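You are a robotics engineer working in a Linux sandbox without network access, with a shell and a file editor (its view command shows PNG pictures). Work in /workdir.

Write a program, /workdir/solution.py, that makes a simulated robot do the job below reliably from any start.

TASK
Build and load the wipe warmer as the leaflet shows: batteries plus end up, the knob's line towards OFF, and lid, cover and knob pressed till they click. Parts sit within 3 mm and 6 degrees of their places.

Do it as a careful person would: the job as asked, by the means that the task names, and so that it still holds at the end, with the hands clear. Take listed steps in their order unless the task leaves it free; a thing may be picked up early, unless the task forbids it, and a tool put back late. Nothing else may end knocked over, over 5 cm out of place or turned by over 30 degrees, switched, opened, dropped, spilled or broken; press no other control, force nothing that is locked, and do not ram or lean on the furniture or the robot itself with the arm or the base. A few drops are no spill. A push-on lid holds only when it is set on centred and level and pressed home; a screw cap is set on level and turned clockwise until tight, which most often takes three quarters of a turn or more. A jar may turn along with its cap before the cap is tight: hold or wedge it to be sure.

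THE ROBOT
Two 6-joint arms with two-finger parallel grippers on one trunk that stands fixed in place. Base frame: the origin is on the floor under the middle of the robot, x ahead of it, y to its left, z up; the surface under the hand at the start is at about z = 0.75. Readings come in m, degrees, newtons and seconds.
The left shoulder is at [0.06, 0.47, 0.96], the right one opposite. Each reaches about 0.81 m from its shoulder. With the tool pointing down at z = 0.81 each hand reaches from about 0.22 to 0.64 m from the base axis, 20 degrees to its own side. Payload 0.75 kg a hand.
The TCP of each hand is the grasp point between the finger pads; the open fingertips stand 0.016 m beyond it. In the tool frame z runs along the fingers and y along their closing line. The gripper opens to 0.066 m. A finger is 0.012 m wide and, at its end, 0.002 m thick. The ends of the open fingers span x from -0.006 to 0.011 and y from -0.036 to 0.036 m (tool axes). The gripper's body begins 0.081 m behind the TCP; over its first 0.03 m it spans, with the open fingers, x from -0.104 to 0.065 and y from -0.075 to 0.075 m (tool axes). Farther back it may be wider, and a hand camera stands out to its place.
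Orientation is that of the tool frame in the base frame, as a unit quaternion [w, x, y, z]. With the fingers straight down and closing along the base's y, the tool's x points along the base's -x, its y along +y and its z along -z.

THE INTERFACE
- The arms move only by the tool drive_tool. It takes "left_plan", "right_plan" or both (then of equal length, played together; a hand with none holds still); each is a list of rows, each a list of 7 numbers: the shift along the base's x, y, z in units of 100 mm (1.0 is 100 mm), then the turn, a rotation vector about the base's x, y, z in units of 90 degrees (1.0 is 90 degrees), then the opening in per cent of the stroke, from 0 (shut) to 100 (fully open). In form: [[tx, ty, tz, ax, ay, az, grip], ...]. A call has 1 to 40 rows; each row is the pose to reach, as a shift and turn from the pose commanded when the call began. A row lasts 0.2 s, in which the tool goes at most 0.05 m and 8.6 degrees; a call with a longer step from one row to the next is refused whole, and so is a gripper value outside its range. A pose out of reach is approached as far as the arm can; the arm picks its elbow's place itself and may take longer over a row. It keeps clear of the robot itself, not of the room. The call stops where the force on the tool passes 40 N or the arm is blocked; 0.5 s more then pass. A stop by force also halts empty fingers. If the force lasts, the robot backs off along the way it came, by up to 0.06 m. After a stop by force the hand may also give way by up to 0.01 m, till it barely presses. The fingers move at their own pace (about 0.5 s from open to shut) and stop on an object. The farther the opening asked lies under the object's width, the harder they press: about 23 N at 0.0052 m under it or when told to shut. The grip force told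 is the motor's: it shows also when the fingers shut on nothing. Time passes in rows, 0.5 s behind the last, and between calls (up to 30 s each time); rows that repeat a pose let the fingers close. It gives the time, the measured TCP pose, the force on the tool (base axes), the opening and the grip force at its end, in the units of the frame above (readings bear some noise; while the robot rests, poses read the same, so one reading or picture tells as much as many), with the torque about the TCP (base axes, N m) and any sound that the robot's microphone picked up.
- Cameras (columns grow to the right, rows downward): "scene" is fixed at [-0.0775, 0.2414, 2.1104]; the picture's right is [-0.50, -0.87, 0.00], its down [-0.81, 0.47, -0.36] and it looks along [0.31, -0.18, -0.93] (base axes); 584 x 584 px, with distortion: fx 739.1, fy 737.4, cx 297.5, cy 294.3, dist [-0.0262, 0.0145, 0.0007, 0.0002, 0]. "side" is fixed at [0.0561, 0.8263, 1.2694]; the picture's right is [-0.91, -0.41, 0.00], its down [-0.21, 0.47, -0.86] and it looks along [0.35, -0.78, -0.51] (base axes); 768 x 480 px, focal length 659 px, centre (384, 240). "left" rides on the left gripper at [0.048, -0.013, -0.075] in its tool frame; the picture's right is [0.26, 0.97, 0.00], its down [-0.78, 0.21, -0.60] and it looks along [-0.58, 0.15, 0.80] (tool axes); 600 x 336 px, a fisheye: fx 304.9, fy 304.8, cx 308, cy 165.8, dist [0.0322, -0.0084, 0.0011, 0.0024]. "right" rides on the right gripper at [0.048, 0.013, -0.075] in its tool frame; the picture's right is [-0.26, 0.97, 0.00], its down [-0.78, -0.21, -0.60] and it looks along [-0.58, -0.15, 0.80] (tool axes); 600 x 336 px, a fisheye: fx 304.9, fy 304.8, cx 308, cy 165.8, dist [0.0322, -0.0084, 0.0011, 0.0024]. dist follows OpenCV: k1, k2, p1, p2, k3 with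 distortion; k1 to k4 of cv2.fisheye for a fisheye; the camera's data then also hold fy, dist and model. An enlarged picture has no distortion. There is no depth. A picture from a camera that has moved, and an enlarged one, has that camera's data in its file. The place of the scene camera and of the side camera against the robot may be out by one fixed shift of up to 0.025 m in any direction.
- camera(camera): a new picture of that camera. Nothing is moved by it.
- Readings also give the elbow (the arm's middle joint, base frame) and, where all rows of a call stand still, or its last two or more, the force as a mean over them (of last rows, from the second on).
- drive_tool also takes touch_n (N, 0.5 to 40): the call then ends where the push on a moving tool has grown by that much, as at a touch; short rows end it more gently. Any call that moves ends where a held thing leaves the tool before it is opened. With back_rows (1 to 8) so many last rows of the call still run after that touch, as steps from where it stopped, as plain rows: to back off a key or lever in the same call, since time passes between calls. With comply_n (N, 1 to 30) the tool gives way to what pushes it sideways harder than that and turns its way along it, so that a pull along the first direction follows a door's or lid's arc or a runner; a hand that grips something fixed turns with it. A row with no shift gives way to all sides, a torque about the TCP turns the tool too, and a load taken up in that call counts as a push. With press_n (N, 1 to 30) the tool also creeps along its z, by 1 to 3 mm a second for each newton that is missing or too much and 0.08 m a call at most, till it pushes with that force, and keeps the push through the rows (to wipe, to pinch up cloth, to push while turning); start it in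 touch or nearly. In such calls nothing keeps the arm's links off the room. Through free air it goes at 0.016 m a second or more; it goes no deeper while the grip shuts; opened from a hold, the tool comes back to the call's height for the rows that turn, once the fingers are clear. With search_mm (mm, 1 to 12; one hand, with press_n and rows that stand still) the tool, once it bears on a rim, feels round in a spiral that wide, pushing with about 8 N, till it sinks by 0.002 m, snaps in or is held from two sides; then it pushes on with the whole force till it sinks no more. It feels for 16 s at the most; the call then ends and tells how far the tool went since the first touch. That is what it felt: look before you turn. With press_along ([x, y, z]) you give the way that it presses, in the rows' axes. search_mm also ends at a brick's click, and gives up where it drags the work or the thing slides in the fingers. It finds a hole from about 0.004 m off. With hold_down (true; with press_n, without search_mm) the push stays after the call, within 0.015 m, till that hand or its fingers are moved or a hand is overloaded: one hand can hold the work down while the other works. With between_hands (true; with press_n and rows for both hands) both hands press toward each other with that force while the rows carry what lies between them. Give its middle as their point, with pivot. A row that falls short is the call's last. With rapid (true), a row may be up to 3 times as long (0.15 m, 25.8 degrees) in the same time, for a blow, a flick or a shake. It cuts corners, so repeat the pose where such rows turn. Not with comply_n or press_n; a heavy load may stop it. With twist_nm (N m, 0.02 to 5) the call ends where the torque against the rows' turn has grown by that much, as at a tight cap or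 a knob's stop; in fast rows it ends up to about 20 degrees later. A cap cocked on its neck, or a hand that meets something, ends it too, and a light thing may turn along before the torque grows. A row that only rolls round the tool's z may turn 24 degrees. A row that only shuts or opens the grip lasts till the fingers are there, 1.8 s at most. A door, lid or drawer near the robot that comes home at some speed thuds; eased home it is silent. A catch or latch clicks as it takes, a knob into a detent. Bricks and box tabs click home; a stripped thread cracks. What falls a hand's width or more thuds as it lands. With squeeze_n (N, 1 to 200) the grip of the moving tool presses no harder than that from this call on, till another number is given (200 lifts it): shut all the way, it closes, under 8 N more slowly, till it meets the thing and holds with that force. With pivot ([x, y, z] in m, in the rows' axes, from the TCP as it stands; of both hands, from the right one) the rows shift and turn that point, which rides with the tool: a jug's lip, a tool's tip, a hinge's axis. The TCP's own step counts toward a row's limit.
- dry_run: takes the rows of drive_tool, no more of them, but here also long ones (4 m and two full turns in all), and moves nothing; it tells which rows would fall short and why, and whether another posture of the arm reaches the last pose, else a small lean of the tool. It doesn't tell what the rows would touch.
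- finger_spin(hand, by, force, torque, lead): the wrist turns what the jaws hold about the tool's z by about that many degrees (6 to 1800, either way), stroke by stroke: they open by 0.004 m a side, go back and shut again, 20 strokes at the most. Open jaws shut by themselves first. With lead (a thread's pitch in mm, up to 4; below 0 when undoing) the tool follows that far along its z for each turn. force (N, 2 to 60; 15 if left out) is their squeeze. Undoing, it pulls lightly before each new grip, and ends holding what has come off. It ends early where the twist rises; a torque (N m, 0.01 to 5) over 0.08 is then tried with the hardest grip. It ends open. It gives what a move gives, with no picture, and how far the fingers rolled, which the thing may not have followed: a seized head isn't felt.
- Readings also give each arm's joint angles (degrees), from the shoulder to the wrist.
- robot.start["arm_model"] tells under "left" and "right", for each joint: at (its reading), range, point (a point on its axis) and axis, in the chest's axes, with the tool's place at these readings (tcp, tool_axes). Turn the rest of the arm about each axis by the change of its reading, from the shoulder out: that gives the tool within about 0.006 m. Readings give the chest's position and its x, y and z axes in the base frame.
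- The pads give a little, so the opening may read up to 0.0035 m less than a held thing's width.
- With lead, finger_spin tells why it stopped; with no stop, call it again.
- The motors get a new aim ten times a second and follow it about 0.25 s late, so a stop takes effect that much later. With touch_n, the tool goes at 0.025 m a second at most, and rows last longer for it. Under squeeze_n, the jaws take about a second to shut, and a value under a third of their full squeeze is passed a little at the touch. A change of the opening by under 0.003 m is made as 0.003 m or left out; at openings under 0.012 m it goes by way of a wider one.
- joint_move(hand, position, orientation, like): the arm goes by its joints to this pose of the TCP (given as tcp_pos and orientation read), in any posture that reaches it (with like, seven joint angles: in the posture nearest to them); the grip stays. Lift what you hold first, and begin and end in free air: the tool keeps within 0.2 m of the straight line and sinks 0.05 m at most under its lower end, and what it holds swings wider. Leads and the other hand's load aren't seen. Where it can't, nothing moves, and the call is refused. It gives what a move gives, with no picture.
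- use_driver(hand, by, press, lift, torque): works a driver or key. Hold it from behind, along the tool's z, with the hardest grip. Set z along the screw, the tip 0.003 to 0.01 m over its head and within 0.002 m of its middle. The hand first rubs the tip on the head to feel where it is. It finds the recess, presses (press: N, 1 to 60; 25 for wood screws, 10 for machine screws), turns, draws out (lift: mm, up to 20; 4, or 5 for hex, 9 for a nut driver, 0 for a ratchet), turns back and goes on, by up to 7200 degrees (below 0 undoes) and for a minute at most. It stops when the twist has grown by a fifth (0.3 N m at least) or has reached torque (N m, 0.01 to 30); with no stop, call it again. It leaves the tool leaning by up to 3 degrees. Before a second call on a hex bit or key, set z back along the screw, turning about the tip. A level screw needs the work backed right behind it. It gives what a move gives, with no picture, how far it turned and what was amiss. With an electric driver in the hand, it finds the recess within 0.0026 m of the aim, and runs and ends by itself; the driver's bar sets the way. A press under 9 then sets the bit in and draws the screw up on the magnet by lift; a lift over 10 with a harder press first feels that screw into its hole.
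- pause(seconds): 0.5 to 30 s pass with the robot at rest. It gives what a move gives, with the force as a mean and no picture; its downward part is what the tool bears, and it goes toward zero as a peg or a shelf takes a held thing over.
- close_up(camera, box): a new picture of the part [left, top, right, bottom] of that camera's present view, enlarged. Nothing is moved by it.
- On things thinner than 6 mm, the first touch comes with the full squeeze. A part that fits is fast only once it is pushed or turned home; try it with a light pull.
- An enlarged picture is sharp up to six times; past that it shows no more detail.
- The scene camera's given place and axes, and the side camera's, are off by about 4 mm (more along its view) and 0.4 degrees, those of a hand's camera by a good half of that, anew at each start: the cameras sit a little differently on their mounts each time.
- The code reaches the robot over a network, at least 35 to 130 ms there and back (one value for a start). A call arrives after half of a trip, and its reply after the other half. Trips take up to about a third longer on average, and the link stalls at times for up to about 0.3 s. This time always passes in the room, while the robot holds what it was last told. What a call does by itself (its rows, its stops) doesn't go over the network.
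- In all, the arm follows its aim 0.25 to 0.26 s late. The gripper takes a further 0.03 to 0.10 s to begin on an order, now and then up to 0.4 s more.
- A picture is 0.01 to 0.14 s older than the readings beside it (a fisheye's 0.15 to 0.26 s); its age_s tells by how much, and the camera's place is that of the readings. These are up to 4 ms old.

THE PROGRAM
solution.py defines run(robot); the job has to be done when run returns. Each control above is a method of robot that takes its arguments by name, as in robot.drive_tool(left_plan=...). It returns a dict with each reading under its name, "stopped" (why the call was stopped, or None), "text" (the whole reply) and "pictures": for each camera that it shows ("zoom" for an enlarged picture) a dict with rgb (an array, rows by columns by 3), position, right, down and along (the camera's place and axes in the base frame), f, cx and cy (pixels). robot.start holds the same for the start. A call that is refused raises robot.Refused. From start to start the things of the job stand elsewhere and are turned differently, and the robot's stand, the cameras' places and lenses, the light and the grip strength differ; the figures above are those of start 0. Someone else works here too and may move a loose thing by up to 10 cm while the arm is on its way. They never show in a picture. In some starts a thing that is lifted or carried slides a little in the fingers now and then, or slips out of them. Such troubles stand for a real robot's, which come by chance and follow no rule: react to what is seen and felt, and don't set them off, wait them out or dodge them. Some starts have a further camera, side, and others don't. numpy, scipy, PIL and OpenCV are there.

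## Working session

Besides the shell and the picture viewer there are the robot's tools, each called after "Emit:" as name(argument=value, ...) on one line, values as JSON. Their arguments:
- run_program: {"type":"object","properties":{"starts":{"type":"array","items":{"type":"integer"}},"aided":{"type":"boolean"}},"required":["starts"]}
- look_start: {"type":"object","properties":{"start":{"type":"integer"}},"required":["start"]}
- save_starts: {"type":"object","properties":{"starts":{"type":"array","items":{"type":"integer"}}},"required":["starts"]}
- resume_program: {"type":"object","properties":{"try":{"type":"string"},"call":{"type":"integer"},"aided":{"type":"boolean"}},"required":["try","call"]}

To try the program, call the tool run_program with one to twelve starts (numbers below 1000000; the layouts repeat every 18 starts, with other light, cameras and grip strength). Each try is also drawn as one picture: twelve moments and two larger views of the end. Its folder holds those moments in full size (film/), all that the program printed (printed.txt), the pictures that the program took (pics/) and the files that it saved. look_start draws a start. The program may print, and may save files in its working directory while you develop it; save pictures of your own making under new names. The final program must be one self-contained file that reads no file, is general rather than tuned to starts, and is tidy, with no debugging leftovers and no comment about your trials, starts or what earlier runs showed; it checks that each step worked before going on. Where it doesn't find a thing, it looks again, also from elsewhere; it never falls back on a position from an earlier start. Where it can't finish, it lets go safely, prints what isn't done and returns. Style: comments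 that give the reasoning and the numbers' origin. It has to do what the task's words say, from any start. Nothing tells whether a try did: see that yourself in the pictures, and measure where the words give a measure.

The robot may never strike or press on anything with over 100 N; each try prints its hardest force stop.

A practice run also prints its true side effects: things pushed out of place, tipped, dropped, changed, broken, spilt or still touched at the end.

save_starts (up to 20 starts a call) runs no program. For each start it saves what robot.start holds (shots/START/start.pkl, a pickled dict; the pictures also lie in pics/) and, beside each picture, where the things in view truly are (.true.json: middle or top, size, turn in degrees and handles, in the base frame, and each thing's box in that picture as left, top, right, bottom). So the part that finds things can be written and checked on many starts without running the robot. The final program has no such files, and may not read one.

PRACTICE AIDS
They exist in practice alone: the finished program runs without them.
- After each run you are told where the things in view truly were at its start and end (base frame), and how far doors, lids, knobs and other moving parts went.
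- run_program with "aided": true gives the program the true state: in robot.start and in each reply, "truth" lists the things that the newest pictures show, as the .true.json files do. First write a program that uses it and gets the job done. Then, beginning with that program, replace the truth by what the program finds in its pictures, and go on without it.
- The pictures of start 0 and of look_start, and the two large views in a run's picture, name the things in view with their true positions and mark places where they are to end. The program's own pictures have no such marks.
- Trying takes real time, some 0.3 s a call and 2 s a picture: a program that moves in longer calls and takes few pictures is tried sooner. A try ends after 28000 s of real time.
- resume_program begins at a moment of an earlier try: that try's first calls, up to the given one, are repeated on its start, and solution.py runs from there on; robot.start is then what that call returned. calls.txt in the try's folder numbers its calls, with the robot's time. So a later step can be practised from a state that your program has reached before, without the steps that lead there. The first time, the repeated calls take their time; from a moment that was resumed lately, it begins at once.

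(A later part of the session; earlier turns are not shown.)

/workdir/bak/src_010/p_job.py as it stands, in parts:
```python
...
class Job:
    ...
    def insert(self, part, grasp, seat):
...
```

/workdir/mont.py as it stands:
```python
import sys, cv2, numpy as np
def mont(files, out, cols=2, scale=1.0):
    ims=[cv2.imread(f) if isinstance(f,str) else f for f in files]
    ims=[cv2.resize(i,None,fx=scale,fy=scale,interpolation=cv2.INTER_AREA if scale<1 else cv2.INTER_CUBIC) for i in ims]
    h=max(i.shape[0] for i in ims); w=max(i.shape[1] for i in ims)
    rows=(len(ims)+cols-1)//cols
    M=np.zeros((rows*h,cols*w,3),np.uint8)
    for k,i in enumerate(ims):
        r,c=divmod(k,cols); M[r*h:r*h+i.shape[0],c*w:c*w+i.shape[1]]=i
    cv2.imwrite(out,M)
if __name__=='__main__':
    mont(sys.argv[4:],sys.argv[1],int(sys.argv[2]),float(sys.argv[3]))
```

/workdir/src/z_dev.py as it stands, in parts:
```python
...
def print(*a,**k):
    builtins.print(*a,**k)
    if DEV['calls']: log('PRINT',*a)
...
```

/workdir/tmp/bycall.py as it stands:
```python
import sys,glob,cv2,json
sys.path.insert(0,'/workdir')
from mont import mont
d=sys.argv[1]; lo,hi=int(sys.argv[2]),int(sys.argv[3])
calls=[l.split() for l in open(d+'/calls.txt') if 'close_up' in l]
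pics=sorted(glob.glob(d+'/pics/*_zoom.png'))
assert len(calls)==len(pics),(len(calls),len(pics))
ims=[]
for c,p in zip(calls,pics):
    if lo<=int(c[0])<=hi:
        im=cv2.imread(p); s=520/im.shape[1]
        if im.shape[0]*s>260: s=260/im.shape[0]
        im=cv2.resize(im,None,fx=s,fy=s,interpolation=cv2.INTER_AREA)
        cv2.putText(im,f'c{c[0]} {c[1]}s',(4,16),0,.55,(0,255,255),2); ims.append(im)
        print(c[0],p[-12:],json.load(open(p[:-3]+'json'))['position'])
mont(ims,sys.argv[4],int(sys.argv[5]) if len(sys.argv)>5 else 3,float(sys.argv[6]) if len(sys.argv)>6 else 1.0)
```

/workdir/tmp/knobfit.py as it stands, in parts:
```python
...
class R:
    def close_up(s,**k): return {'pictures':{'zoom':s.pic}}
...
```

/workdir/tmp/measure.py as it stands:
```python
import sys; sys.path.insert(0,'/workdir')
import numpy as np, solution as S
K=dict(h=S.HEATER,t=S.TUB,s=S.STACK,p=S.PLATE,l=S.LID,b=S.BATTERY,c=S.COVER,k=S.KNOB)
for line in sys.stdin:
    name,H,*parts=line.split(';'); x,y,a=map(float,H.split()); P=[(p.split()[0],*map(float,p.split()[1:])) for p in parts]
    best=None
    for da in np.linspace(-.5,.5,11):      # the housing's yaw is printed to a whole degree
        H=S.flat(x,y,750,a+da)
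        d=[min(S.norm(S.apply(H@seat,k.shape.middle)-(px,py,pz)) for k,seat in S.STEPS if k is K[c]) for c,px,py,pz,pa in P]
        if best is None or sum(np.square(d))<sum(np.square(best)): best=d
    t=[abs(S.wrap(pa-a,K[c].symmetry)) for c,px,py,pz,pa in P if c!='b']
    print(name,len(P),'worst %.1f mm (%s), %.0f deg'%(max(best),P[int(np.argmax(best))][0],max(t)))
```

```bash
cd /workdir && cat src/k_plan.py; awk '{printf "%s:%s:%s ", $1,$2,substr($4,1,2)}' runs/053_start90210/calls.txt | cut -c3000-5600
```

```text
# ----------------------------------------------------------------------------
# Choosing the arm and the grasp. The housing stands at the edge of both arms'
# reach, and a tool that leans outwards reaches farther. A gripped part squares
# itself to the pads, so at the seat the tool can lean only about the fingers'
# closing line. To pick a far part up it may also cant a little across that line.
# ----------------------------------------------------------------------------

LEANS = np.arange(-50, 51, 2.5)
LEAN_COSTS = (LEANS / 14) ** 2
CANTS = np.array([0, -3, 3, -6, 6, -9, 9])
CANTED = np.array([shift(*PADS) @ turn(x=cant) @ shift(*-PADS) for cant in CANTS])


@dataclass
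class Grasp:
    arm: Arm
    pose: np.ndarray      # the tool in the part's frame
    width: float
    cost: float
    twist: float = 0.0    # the part's turn against its seat; its symmetry makes that the same


def cramp(spare):
    """The cost of little spare room."""
    return np.where(spare > 0, np.maximum(0, 1 - spare / 8) ** 2, np.inf)


def picking_strain(arm, tools):
    """The cost of picking up with each cant of these tool poses, which are a little over the grasp for the way in."""
    return arm.chain.strain(shift(z=10) @ tools[..., None, :, :] @ CANTED) + (CANTS / 2.5) ** 2


class Choices:
    """All the grasps of a part, with what they cost where it lies and at its seat."""

    def __init__(self, bench, arms, part, seat, assembly):
        kind = part.kind
        self.arms, self.part = arms, part
        self.grips = np.array([(direction + flip, width) for direction, width in kind.grips for flip in (0, 180)])
        self.poses = np.array([[grasp_pose(kind.tips * UP, direction, lean) for lean in LEANS]
                               for direction in self.grips[:, 0]])
        self.over_seat = seat @ shift(z=kind.mouth + 4) @ self.poses
        self.at_seat = LEAN_COSTS + cramp(np.array([
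            room(seat @ shift(z=kind.drop) @ poses, width + 2 * PARTING_GAP, [(assembly, np.eye(4))])
            for poses, width in zip(self.poses, self.grips[:, 1])]))
        at_part = cramp(np.array([
            room(part.pose @ poses, min(FULL_OPENING, width + 2 * FINGER_GAP), bench.obstacles(part))
            for poses, width in zip(self.poses, self.grips[:, 1])]))
        self.twists = self.grips[:, None, 0] - self.grips[:, 0]
        same = np.abs(wrap(self.twists, kind.symmetry)) < 1
        # By arm, grip at the seat, grip where the part lies, and lean.
        self.picking = np.array([
            np.where(same[..., None], picking_strain(arm, part.pose @ self.poses).min(-1) + at_part, np.inf)
            for arm in arms])

    def costs(self, housings):
        """Cost of the whole step, by pose of the housing, arm, grip at the seat, and lean."""
        costs = np.tile(self.picking.min(2) + self.at_seat, (len(housings), 1, 1, 1))
        for side, arm in enumerate(self.arms):
            possible = np.isfinite(costs[0, side])
            costs[:, side, possible] += arm.chain.strain(housings[:, None] @ self.over_seat[possible])
        return costs

    def least(self, housings):
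        """The least cost for each pose of the housing, worked out in batches to spare memory."""
        batches = np.array_split(housings, len(housings) // 200 + 1)
        return np.concatenate([self.costs(batch).min((1, 2, 3)) for batch in batches])

    def best(self, housing, whim):
        """The best grasp. After a failure some whim, in units of cost, brings up another one."""
        costs = self.costs(housing[None])[0]
        chance = whim * np.random.default_rng(whim).random(costs.shape)
        side, at_seat, lean = np.unravel_index((costs + chance).argmin(), costs.shape)
        at_part = self.picking[side, at_seat, :, lean].argmin()
        return Grasp(self.arms[side], self.poses[at_part, lean], self.grips[at_part, 1],
                     costs[side, at_seat, lean], self.twists[at_seat, at_part])


def choices_ahead(bench, arms, steps):
    """The choices for each of these steps whose part has been found; the easier of two twins goes first."""
    assembly, parts, ahead = copy.deepcopy(bench.housing.kind.shape), list(bench.parts), []
    for kind, seat in steps:
        twins = [Choices(bench, arms, part, seat, assembly) for part in parts if part.kind is kind]
        if twins:
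            ahead.append(min(twins, key=lambda choices: choices.least(bench.housing.pose[None])[0]))
            parts.remove(ahead[-1].part)
        assembly.add(kind.shape, seat[:3, 3])
    return ahead


def plan_righting(bench, arms, part):
    """A grasp of a toppled part, and a free place on a tray to stand it on.

    The hand leans one way to take it and the other way to set it down. If it
    can't get at the part so, the place is one to lay it on from which it can.
    """
    kind, others = part.kind, bench.obstacles(part)
    width = kind.grips[0][1]
    poses = np.array([grasp_pose(kind.tips * UP, flip, lean) for flip in (0, 180) for lean in range(-110, 111, 10)])
    spots = np.array([apply(tray.pose, (x, y, TRAY_FLOOR)) for tray in bench.trays
                      for x in range(-80, 81, 40) for y in range(-90, 91, 45)]).reshape(-1, 3)
    for shape, pose in bench.obstacles(part, bench.table, *bench.trays):
        spots = spots[shape.distance(apply(inv(pose), spots)) > 55]
    standing = [flat(*spot, yaw) for spot in spots for yaw in range(0, 360, 30)]
    lying = [place @ kind.toppled[0] for place in standing]
    if not standing:
        raise Trouble(f"there is no room to stand the {kind.name} up")

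    def costs(places):
        """By place, arm and grasp."""
        return np.array([[arm.chain.strain(shift(z=10) @ tools) for arm in arms]
                         + 3 * cramp(room(tools, width + 2 * FINGER_GAP, others)) + 5 * (1 + tools[:, 2, 2])
                         for tools in np.array(places)[:, None] @ poses])

    taking, up, down = costs([part.pose]), costs(standing), costs(lying)
    afterwards = 4 + (down + up.min(0)).min((1, 2))
    ways = norm(np.array(standing + lying)[:, :3, 3] - part.pose[:3, 3]) / 300
    total = taking + np.concatenate([up, down + afterwards[:, None, None]]) + ways[:, None, None]
    place, side, grasp = np.unravel_index(total.argmin(), total.shape)
    if np.isinf(total.min()):
        raise Trouble(f"neither arm can stand the {kind.name} up")
    return Grasp(arms[side], poses[grasp], width, total.min()), (standing + lying)[place]


# ----------------------------------------------------------------------------
# Where leaning is not enough, the housing is slid nearer. It is too heavy to
# lift, so it goes along the table, between the trays.
# ----------------------------------------------------------------------------

SLIDE_STEP = np.array([10.0, 10.0, 5.0])       # of the grid of x, y and yaw
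SLIDE_COST = 5.0                               # for each taking hold of the housing
SLIDE_LAG = 20.0                               # degrees that the housing may trail a turning hand
FRICTION_RADIUS = 115.0                        # the housing bears on its corners


def handholds(to_come):
    """The grips for sliding the housing: fingertips' spot, closing direction, width and lever.

    The lever is the twist that the grip can give, divided by the 8 N that
    sliding takes. On a wall it is short, for twisting pries the fingers open.
    """
    holds = [((CONTROL_X, 20, RIM_Z + 1.5), 0, 36.0, 45.0)] if COVER in to_come else []
    if LID in to_come:
        wall = 8.4 if TUB in to_come else 11.4    # once the tub is in, its wall is gripped too
        holds += [((CAVITY_X + x, side * (58 - wall / 2), 53), 90, wall, 25.0)
                  for x in (-WELL_X, WELL_X) for side in (-1, 1)]
        holds += [((wall / 2 - 113, 0, 53), 0, wall, 25.0)]
    return holds


def lever_needed(poses, moves, spot):
    """The twist, over the sliding force, with which a grip at the spot has to guide these small moves."""
    arm = poses[:, :2, :3] @ spot
    swing = moves[:, 2] * RAD * FRICTION_RADIUS
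    moment = FRICTION_RADIUS * swing - (arm[:, 0] * moves[:, 1] - arm[:, 1] * moves[:, 0])
    return np.abs(moment) / np.hypot(norm(moves[:, :2]), swing)


def free_places(bench):
    """Grid cells, poses and tightness of the housing's possible places; the first is its present one.

    The table's edge is not looked for: the housing keeps within the ground
    that the trays and the housing itself prove to be table.
    """
    cells = np.mgrid[-20:21, -16:17, -30:31].reshape(3, -1).T
    cells = cells[np.argsort(norm(cells))]
    housing = bench.housing.pose
    turns = np.array([flat(*housing[:3, 3], yaw_of(housing) + k * SLIDE_STEP[2]) for k in range(-30, 31)])
    poses = turns[cells[:, 2] + 30]
    poses[:, :2, 3] += cells[:, :2] * SLIDE_STEP[:2]

    def footprint(shape, step):
        return np.insert(outline(*shape.size[:2], 0, step)[0], 2, 5, axis=1)

    def corners(thing):
        return np.array([(x, y, 0) for x in (-0.5, 0.5) for y in (-0.5, 0.5)]) * thing.kind.shape.size

    def placed(points):
        return points @ np.swapaxes(poses[:, :3, :3], 1, 2) + poses[:, None, :3, 3]

    ground = np.vstack([apply(thing.pose, corners(thing)) for thing in bench.trays + [bench.housing]])
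    borders = ConvexHull(ground[:, :2]).equations
    spare = 20 - (placed(corners(bench.housing))[..., :2] @ borders[:, :2].T + borders[:, 2]).max((1, 2))
    cells, poses, spare = cells[spare > 0], poses[spare > 0], spare[spare > 0]
    rim = placed(np.vstack([corners(bench.housing), footprint(HOUSING.shape, 25)]))
    free = np.ones(len(cells), bool)
    for thing in bench.leaflets + bench.trays + bench.parts:
        level = levelled(thing.pose, 0)
        extent = apply(inv(level) @ thing.pose, thing.kind.shape.edges[:, :3])[:, :2]
        own = apply(inv(level), rim)[..., :2]
        gap = norm(own - np.clip(own, extent.min(0), extent.max(0))).min(1)
        free[1:] &= gap[1:] >= np.clip(gap[0], 1, 10)
        spare = np.minimum(spare, gap)
    return cells[free], poses[free], 1 - np.minimum(spare[free], 25) / 25


def plan_slide(bench, arms, ahead, whim):
    """The grasp and the housing's poses for the first stretch of the most useful slide, if any is worth it.

    The graph has one layer of places for the housing left alone and one for each grasp.
    """
    cells, poses, tight = free_places(bench)
    to_come = [choices.part.kind for choices in ahead]
    # From the last step backwards: what the rest of the job costs at each place, later slides allowed.
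    later = 0.0
    for k in reversed(range(len(ahead))):
        rest = np.minimum(ahead[k].least(poses), 60) + later
        later = np.minimum(rest, rest.min() + 4 * SLIDE_COST) if handholds(to_come[k:]) else rest
    a, b = cKDTree(cells).query_pairs(2.3, output_type="ndarray").T
    moves = (cells[b] - cells[a]) * SLIDE_STEP
    lengths = norm(moves / (80, 80, 20)) * (1 + tight[a] + tight[b])
    grasps, links, count, chance = [None], [], len(cells), np.random.default_rng(whim)
    for spot, direction, width, lever in handholds(to_come):
        guided = lever_needed(poses[a], moves, spot) < lever
        for arm, flip, lean in product(arms, (0, 180), (-30, -15, 0, 15, 30)):
            before, pose, after = (grasp_pose(spot, direction + flip + lag, lean) for lag in (-SLIDE_LAG, 0, SLIDE_LAG))
            if room(shift(z=2) @ poses[0] @ pose, width + 2 * FINGER_GAP, bench.obstacles()) < 0:
                continue
            reached = np.isfinite(arm.chain.strain(poses[:, None] @ shift(z=15) @ [before, after]).sum(1))
            layer, kept, ends = count * len(grasps), guided & reached[a] & reached[b], np.flatnonzero(reached)
            grasps.append(Grasp(arm, pose, width, SLIDE_COST + (lean / 25) ** 2 + whim * chance.random()))
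            links += [(lengths[kept], layer + a[kept], layer + b[kept]),
                      (np.full(len(ends), grasps[-1].cost / 2), ends, layer + ends)]
    if not links:
        return None
    costs, starts, ends = map(np.concatenate, zip(*links))
    graph = coo_matrix((costs, (starts, ends)), shape=(count * len(grasps),) * 2)
    way, previous = dijkstra(graph, directed=False, indices=0, return_predecessors=True)
    node, stretch = (rest + way[:count] + tight).argmin(), []
    while node > 0:
        stretch = [node] + stretch if node >= count else []
        node = previous[node]
    return (grasps[stretch[0] // count], poses[np.array(stretch[1:]) % count]) if stretch else None
566.8:cl 243:571.5:dr 244:571.6:cl 245:574.6:dr 246:574.7:cl 247:576.0:dr 248:578.5:dr 249:579.9:dr 250:580.9:dr 251:582.7:dr 252:587.5:dr 253:587.6:cl 254:598.1:cl 255:601.5:jo 256:602.3:jo 257:602.4:cl 258:603.6:cl 259:609.9:dr 260:610.0:cl 261:612.2:dr 262:612.3:cl 263:614.6:dr 264:614.7:cl 265:630.3:dr 266:630.4:cl 267:633.5:dr 268:633.5:cl 269:635.3:dr 270:637.5:dr 271:641.3:dr 272:641.4:cl 273:643.8:dr 274:643.9:cl 275:645.7:dr 276:647.1:dr 277:648.5:dr 278:650.0:dr 279:651.4:dr 280:654.2:dr 281:655.8:dr 282:657.4:dr 283:658.9:dr 284:659.9:dr 285:661.9:dr 286:663.1:dr 287:664.8:dr 288:666.8:dr 289:668.4:dr 290:670.2:dr 291:671.6:dr 292:673.0:dr 293:673.1:cl 294:677.1:dr 295:677.2:cl 296:680.3:dr 297:681.7:dr 298:681.8:cl 299:683.1:dr 300:685.3:dr 301:687.5:dr 302:688.9:dr 303:690.1:dr 304:692.0:dr 305:696.4:dr 306:696.5:cl 307:707.3:cl 308:710.7:jo 309:711.6:jo 310:711.7:cl 311:712.9:cl 312:718.9:dr 313:719.0:cl 314:721.3:dr 315:721.4:cl 316:723.7:dr 317:723.8:cl 318:751.0:dr 319:751.1:cl 320:753.1:dr 321:753.2:cl 322:755.2:dr 323:755.3:cl 324:782.5:dr 325:788.1:dr 326:788.2:cl 327:790.2:dr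 328:790.3:cl 329:792.5:dr 330:792.6:cl 331:801.7:dr 332:806.9:dr 333:807.0:cl 334:809.2:dr 335:809.3:cl 336:811.5:dr 337:811.6:cl 338:842.1:dr 339:842.2:cl 340:842.7:cl 341:843.2:cl 342:843.7:cl 343:844.3:cl 344:844.8:cl 345:853.3:cl 346:863.9:cl 347:866.7:cl 348:867.9:cl 349:873.6:dr 350:873.7:cl 351:876.0:dr 352:876.1:cl 353:878.3:dr 354:878.4:cl 355:907.2:dr 356:907.3:cl 357:909.3:dr 358:909.4:cl 359:911.5:dr 360:911.6:cl 361:937.7:dr 362:943.3:dr 363:943.4:cl 364:945.5:dr 365:945.6:cl 366:947.8:dr 367:947.9:cl 368:957.0:dr 369:962.3:dr 370:962.4:cl 371:964.6:dr 372:964.7:cl 373:966.9:dr 374:967.0:cl 375:998.7:dr 376:998.8:cl 377:999.5:cl 378:1000.0:cl 379:1000.6:cl 380:1001.2:cl 381:1001.7:cl 382:1002.5:cl 383:1015.8:cl 384:1018.7:cl 385:1019.9:cl 386:1025.7:dr 387:1025.8:cl 388:1028.0:dr 389:1028.1:cl 390:1030.4:dr 391:1030.5:cl 392:1059.3:dr 393:1059.4:cl 394:1061.4:dr 395:1061.5:cl 396:1063.6:dr 397:1063.7:cl 398:1092.9:dr 399:1098.5:dr 400:1098.6:cl 401:1100.7:dr 402:1100.8:cl 403:1102.8:dr 404:1102.9:cl 405:1111.9:dr 406:1117.1:dr 407:1117.2:cl 408:1119.4:dr 409:1119.5:cl 410:1121.8:dr 411:1121.9:cl 412:1152.2:dr 413:1152.3:cl 414:1152.9:cl 415:1153.4:cl 416:1153.8:cl 417:1154.4:cl 418:1155.0:cl 419:1163.4:cl 420:1173.8:cl 421:1176.4:cl 422:1177.5:cl 423:1183.0:dr 424:1183.1:cl 425:1185.3:dr 426:1185.4:cl 427:1187.7:dr 428:1187.8:cl 429:1214.3:dr 430:1214.4:cl 431:1216.5:dr 432:1216.5:cl 433:1218.6:dr 434:1218.7:cl 435:1241.8:dr 436:1241.9:cl 437:1244.1:
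```

View /workdir/runs/053_start90210/film.png

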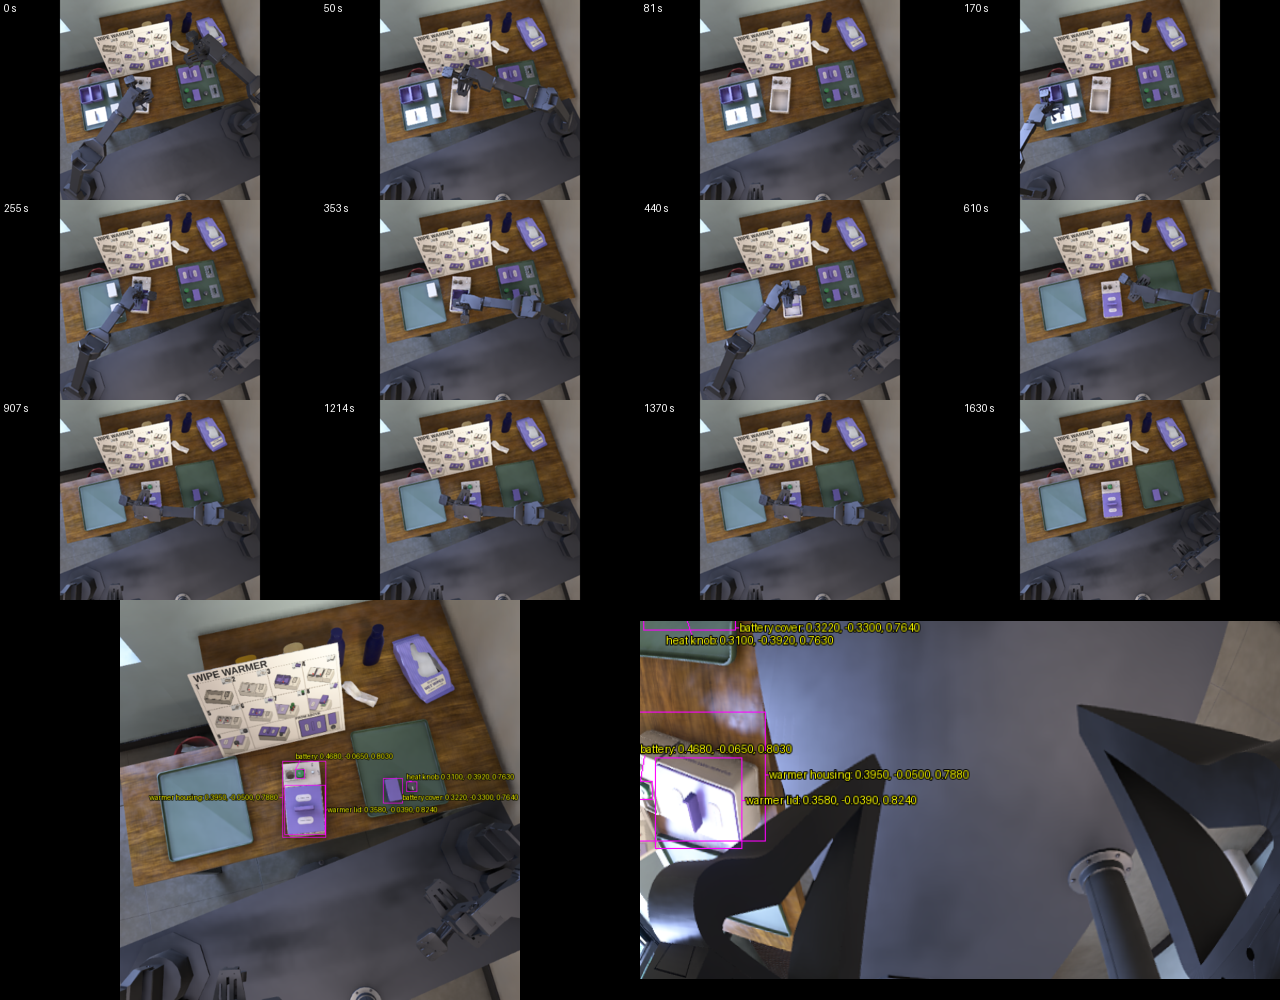

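```bash
cd /workdir && python3 tmp/bycall.py runs/053_start90210 243 258 tmp/a.png 4 1.0 | tr '\n' ';'; python3 tmp/bycall.py runs/053_start90210 293 313 tmp/b.png 4 1.0 | tr '\n' ';'; python3 -c "
import cv2,numpy as np
a,b=cv2.imread('tmp/a.png'),cv2.imread('tmp/b.png'); w=min(a.shape[1],b.shape[1]); cv2.imwrite('tmp/ab.png',np.vstack([a[:,:w],b[:,:w]]))"; echo; grep -h 'held thing left' runs/*/printed.txt | grep -v PRINT | sed 's/: the held.*//' | sed 's/, attempt [0-9]//' | sort | uniq -c | sort -k2 | head -60
```

```text
244 280_zoom.png [0.3177, -0.2892, 0.9339];246 283_zoom.png [0.3176, -0.2869, 0.8747];253 290_zoom.png [0.16, -0.0094, 1.8558];254 291_zoom.png [0.16, -0.0094, 1.8558];257 294_zoom.png [0.16, -0.0094, 1.8558];258 295_zoom.png [0.16, -0.0094, 1.8558];293 332_zoom.png [0.4179, -0.0867, 0.9566];295 334_zoom.png [0.2578, -0.2988, 0.9344];298 338_zoom.png [0.2591, -0.2975, 0.8693];306 346_zoom.png [0.16, -0.0094, 1.8558];307 347_zoom.png [0.16, -0.0094, 1.8558];310 350_zoom.png [0.16, -0.0094, 1.8558];311 351_zoom.png [0.16, -0.0094, 1.8558];313 354_zoom.png [0.241, -0.1921, 0.9849];
      1 <run_path>.Trouble: stopped in row 1 (left hand)
      2 Battery: stopped in row 6 (right hand)
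      2 Battery: stopped in row 7 (right hand)
      2 Battery: stopped in row 8 (right hand)
      1 Heater plate: stopped in row 13 (left hand)
      1 Heater plate: stopped in row 7 (left hand)
      4 Heater plate: stopped in row 8 (left hand)
      3 Lid: stopped in row 8 (right hand)
      1 Press plate: stopped in row 14 (right hand)
      1 Press plate: stopped in row 23 (right hand)
      2 Press plate: stopped in row 6 (right hand)
      2 Press plate: stopped in row 7 (right hand)
      3 Press plate: stopped in row 8 (right hand)
      1 Twin tub: stopped in row 20 (left hand)
      1 Twin tub: stopped in row 6 (left hand)
      2 Twin tub: stopped in row 7 (left hand)
      4 Twin tub: stopped in row 8 (left hand)
      1 Wipe stack: stopped in row 10 (left hand)
      2 Wipe stack: stopped in row 6 (left hand)
      5 Wipe stack: stopped in row 7 (left hand)
      4 Wipe stack: stopped in row 8 (left hand)
```

View /workdir/tmp/ab.png

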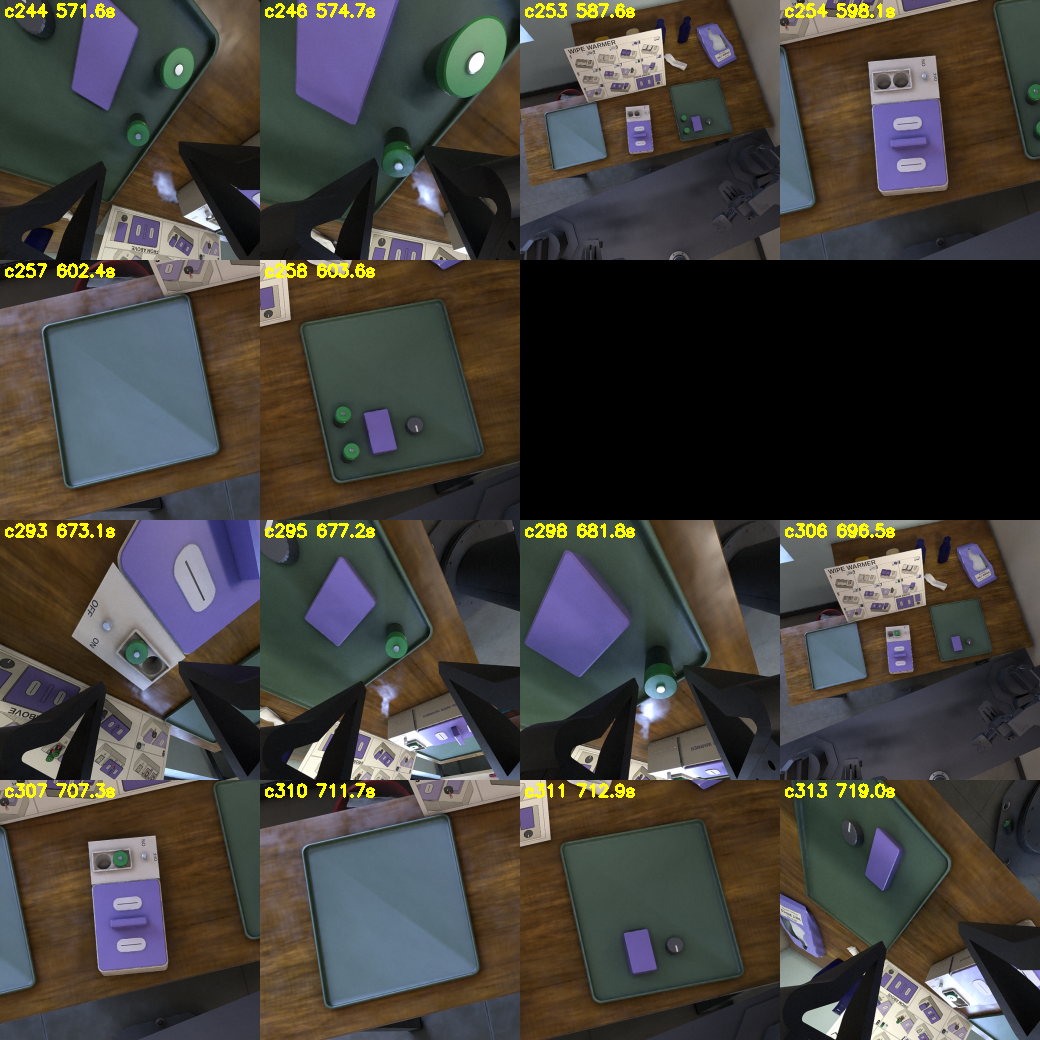

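```bash
cd /workdir && cat > solution.py <<'E'
def run(robot):
    print(robot.start['t'], robot.start['right_tcp_pos'], robot.start['right_grip_width'], [l for l in robot.start['text'].splitlines() if l.startswith(('heard','stop'))])
    def show(r):
        print(r.get('t'), [(t['centre'], t['yaw'], t['tilt']) for t in r.get('truth', []) if t['name'] == 'battery' and t['centre'][0] < 0.45])
    show(robot.start)
    for k in range(14):
        show(robot.close_up(camera='scene', box=[220, 180, 460, 420]))
        if k > 5: robot.pause(seconds=0.5)
E
```

```text
(no output)
```

Emit:
resume_program(try="053_start90210", call=301, aided=true)

```text
start 90210: the program ran to its end; ended at 698 s after 22 calls; force stops 0; side effects: none; picture: runs/054_start90210/film.png
truly, at the start (base frame, m): warmer housing middle [0.449, 0.006, 0.788], turned -25.0 degrees; heater plate middle [0.431, 0.318, 0.767], turned -98.0 degrees; twin tub middle [0.57, 0.299, 0.776], turned -98.0 degrees; wipe stack middle [0.413, 0.187, 0.769], turned -98.0 degrees; press plate middle [0.303, -0.454, 0.761], turned -101.0 degrees; wipe stack middle [0.552, 0.168, 0.769], turned -98.0 degrees; press plate middle [0.441, -0.481, 0.761], turned -101.0 degrees; battery middle [0.304, -0.263, 0.779], turned -101.0 degrees; battery middle [0.368, -0.275, 0.779], turned -101.0 degrees; warmer lid middle [0.468, -0.347, 0.77], turned -101.0 degrees; battery cover middle [0.322, -0.33, 0.764], turned -101.0 degrees; heat knob middle [0.31, -0.392, 0.763], turned -101.0 degrees; parts tray middle [0.388, -0.381, 0.757], turned -101.0 degrees; parts tray middle [0.494, 0.259, 0.757], turned -98.0 degrees; wet wipe middle [0.684, -0.359, 0.759], its own corners [[0.698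, -0.342, 0.756], [0.736, -0.324, 0.753], [0.63, -0.398, 0.772], [0.636, -0.412, 0.75]], 27% lying open; wipe warmer leaflet middle [0.7, -0.073, 0.883], turned -98.0 degrees
truly, at the end (base frame, m): warmer housing middle [0.395, -0.05, 0.788], turned -16.0 degrees; heater plate middle [0.359, -0.039, 0.771], turned 164.0 degrees; twin tub middle [0.358, -0.039, 0.784], turned 164.0 degrees; wipe stack middle [0.326, -0.029, 0.781], turned 164.0 degrees; press plate middle [0.392, -0.048, 0.803], turned -16.0 degrees; wipe stack middle [0.393, -0.049, 0.781], turned 164.0 degrees; press plate middle [0.324, -0.03, 0.803], turned -16.0 degrees; battery middle [0.119, -0.139, 0.059], turned 158.0 degrees; battery middle [0.468, -0.065, 0.803], turned -89.0 degrees; warmer lid middle [0.358, -0.039, 0.824], turned -16.0 degrees; battery cover middle [0.322, -0.33, 0.764], turned -101.0 degrees; heat knob middle [0.31, -0.392, 0.763], turned -101.0 degrees; parts tray middle [0.388, -0.381, 0.757], turned -101.0 degrees; wet wipe middle [0.684, -0.359, 0.759], its own corners [[0.698, -0.342, 0.756], [0.736, -0.324, 0.753], [0.63, -0.398, 0.772], [0.636, -0.412, 0.75]], 27% lying open; wipe warmer leaflet middle [0.7, -0.073, 0.883], turned -98.0 degrees
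truly, parts that move: navy bottle lid turns from 0 (shut) to 150 (open) degrees: -0 at the start, -0 to -0 on the way, -0 at the end; navy bottle lid turns from 0 (shut) to 150 (open) degrees: -0 at the start, -0 to -0 on the way, -0 at the end; yellow bottle lid turns from 0 (shut) to 150 (open) degrees: -0 at the start, -0 to -0 on the way, -0 at the end; navy bottle lid turns from 0 (shut) to 150 (open) degrees: -0 at the start, -0 to -0 on the way, -0 at the end
687.5 [0.3142, -0.2485, 0.9053] 0.0 ['heard: thud, thud', 'stopped in row 6 (right hand): the held thing left the tool; the commanded pose is now the measured one']
687.5 [([0.126, -0.161, 0.071], -96.0, 137)]
None [([0.122, -0.156, 0.07], -107.0, 130)]
None [([0.122, -0.139, 0.058], 150.0, 87)]
None [([0.119, -0.139, 0.059], 157.0, 90)]
None [([0.119, -0.139, 0.059], 158.0, 90)]
None [([0.119, -0.139, 0.059], 158.0, 90)]
None [([0.119, -0.139, 0.059], 158.0, 90)]
None [([0.119, -0.139, 0.059], 158.0, 90)]
None [([0.119, -0.139, 0.059], 158.0, 90)]
None [([0.119, -0.139, 0.059], 158.0, 90)]
None [([0.119, -0.139, 0.059], 158.0, 90)]
None [([0.119, -0.139, 0.059], 158.0, 90)]
None [([0.119, -0.139, 0.059], 158.0, 90)]
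None [([0.119, -0.139, 0.059], 158.0, 90)]
None [([0.119, -0.139, 0.059], 158.0, 90)]
```

```bash
cd /workdir && cp bak/final_052.py solution.py && md5sum solution.py && ls runs | tail -2
```

```text
3d6d0d501cefd9725415c0b4d95a3e94  solution.py
053_start90210
054_start90210
```

```bash
cd /workdir && python3 tmp/measure.py <<'E'
232;402 18 -32;h 370 39 771 148;t 370 38 784 147;s 399 20 781 147;p 341 58 803 -33;s 342 57 781 148;p 400 20 803 -32;b 484 8 803 0;b 468 -18 803 0;l 370 38 824 -32;c 476 -5 824 -33;k 446 -52 823 -32
233;343 -6 -84;h 339 32 771 -83;t 339 31 784 -84;s 342 -2 781 -84;p 335 65 803 -84;s 335 66 781 -84;p 343 -4 803 -84;b 387 -76 803 0;b 356 -80 803 0;l 339 32 824 -84;c 371 -78 824 -84;k 316 -84 823 -84
234;329 -36 -5;h 292 -33 771 175;t 292 -34 784 -5;s 326 -36 781 174;p 327 -36 803 -5;s 257 -31 781 175;p 257 -29 803 -5;b 407 -9 803 0;b 405 -39 803 0;l 292 -33 824 -5;c 406 -23 824 -6;k 401 -79 823 -5
235;335 11 171;h 374 4 771 171;t 373 5 784 171;s 339 10 781 171;p 339 11 803 -8;s 408 0 781 171;p 408 1 803 -9;b 260 17 803 0;b 256 -13 803 0;l 373 5 824 -8;c 258 2 824 -9;k 267 58 823 171
238;408 -78 -6;h 371 -74 771 174;t 371 -74 784 174;s 337 -70 781 174;p 404 -79 803 -6;s 407 -78 781 174;p 336 -69 803 -6;b 486 -51 803 0;b 484 -81 803 0;l 371 -74 824 -6;c 485 -66 824 -6;k 479 -122 823 -6
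239;377 -46 -99;h 384 -10 771 -99;t 383 -9 784 -99;s 390 25 781 -100;p 377 -43 803 -99;s 378 -44 781 -99;p 388 26 803 -100;b 369 -121 803 0;b 399 -126 803 0;l 383 -9 824 -99;c 384 -124 824 -99;k 329 -114 823 -100
7301;355 -33 -89;h 355 6 771 -89;t 354 5 784 -90;s 354 -30 781 -89;p 355 -29 803 -90;s 355 39 781 -90;p 355 41 803 -90;b 390 -107 803 0;b 361 -107 803 0;l 354 5 824 -89;c 375 -107 824 -90;k 319 -108 823 -90
18455;379 -45 -99;h 385 -8 771 -99;t 384 -7 784 -99;s 389 29 781 -99;p 390 29 803 -99;s 380 -42 781 -99;p 380 -41 803 -99;b 372 -119 803 0;b 402 -124 803 0;l 384 -7 824 -98;c 387 -122 824 -99;k 332 -113 823 -99
271828;434 -8 -174;h 473 -5 771 -174;t 472 -5 784 -174;s 436 -7 781 -174;p 507 -1 803 6;s 508 -1 781 -174;p 437 -8 803 6;b 360 -21 803 0;b 363 -50 803 0;l 472 -5 824 6;c 361 -36 824 6;k 356 20 823 -175
500009;369 -43 -99;h 375 -5 771 -98;t 374 -5 784 -99;s 379 30 781 -99;p 380 29 803 -99;s 369 -39 781 -98;p 369 -40 803 -99;b 392 -122 803 0;b 363 -117 803 0;l 374 -5 824 -98;c 377 -120 824 -99;k 322 -111 823 -99
777781;336 8 168;h 374 0 771 168;t 373 1 784 168;s 339 7 781 168;p 340 9 803 -12;s 409 -8 781 168;p 407 -6 803 -12;b 261 18 803 0;b 256 -11 803 0;l 373 0 824 -11;c 259 4 824 -11;k 270 58 823 168
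E
python3 - <<'E'
import glob,cv2,sys
sys.path.insert(0,'/workdir')
from mont import mont
ims=[]
for d in sorted(glob.glob('runs/053_*')):
    if '90210' in d: continue
    im=cv2.resize(cv2.imread(sorted(glob.glob(d+'/pics/*_zoom.png'))[-1])[120:480,120:480],(300,300),interpolation=cv2.INTER_AREA)
    cv2.putText(im,d[14:],(4,18),0,.6,(0,255,255),2); ims.append(im)
mont(ims,'tmp/ends.png',4,1.0)
E
cmp solution.py runs/053_start232/solution.py && echo same; grep -nE 'open\(|DEV|pickle|truth\b' solution.py
```

```text
232 11 worst 1.7 mm (s), 1 deg
233 11 worst 1.7 mm (p), 1 deg
234 11 worst 2.0 mm (s), 1 deg
235 11 worst 2.0 mm (h), 1 deg
238 11 worst 2.0 mm (s), 0 deg
239 11 worst 1.6 mm (h), 1 deg
7301 11 worst 1.4 mm (s), 1 deg
18455 11 worst 2.1 mm (s), 1 deg
271828 11 worst 1.4 mm (h), 1 deg
500009 11 worst 1.3 mm (s), 1 deg
777781 11 worst 2.0 mm (p), 1 deg
same
1269:        # Its many parallel edges can catch a fit beside the truth, which then scores under 0.8.
```

View /workdir/tmp/ends.png

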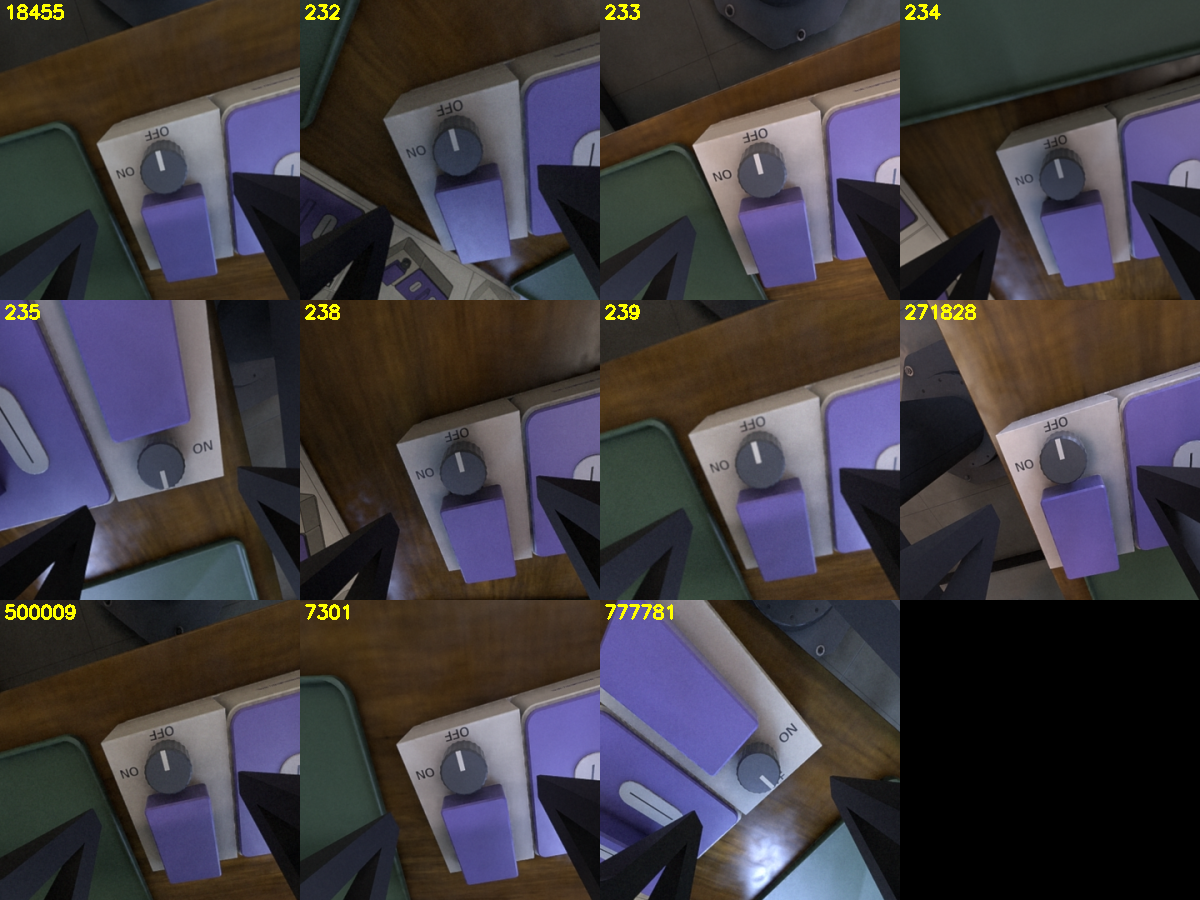

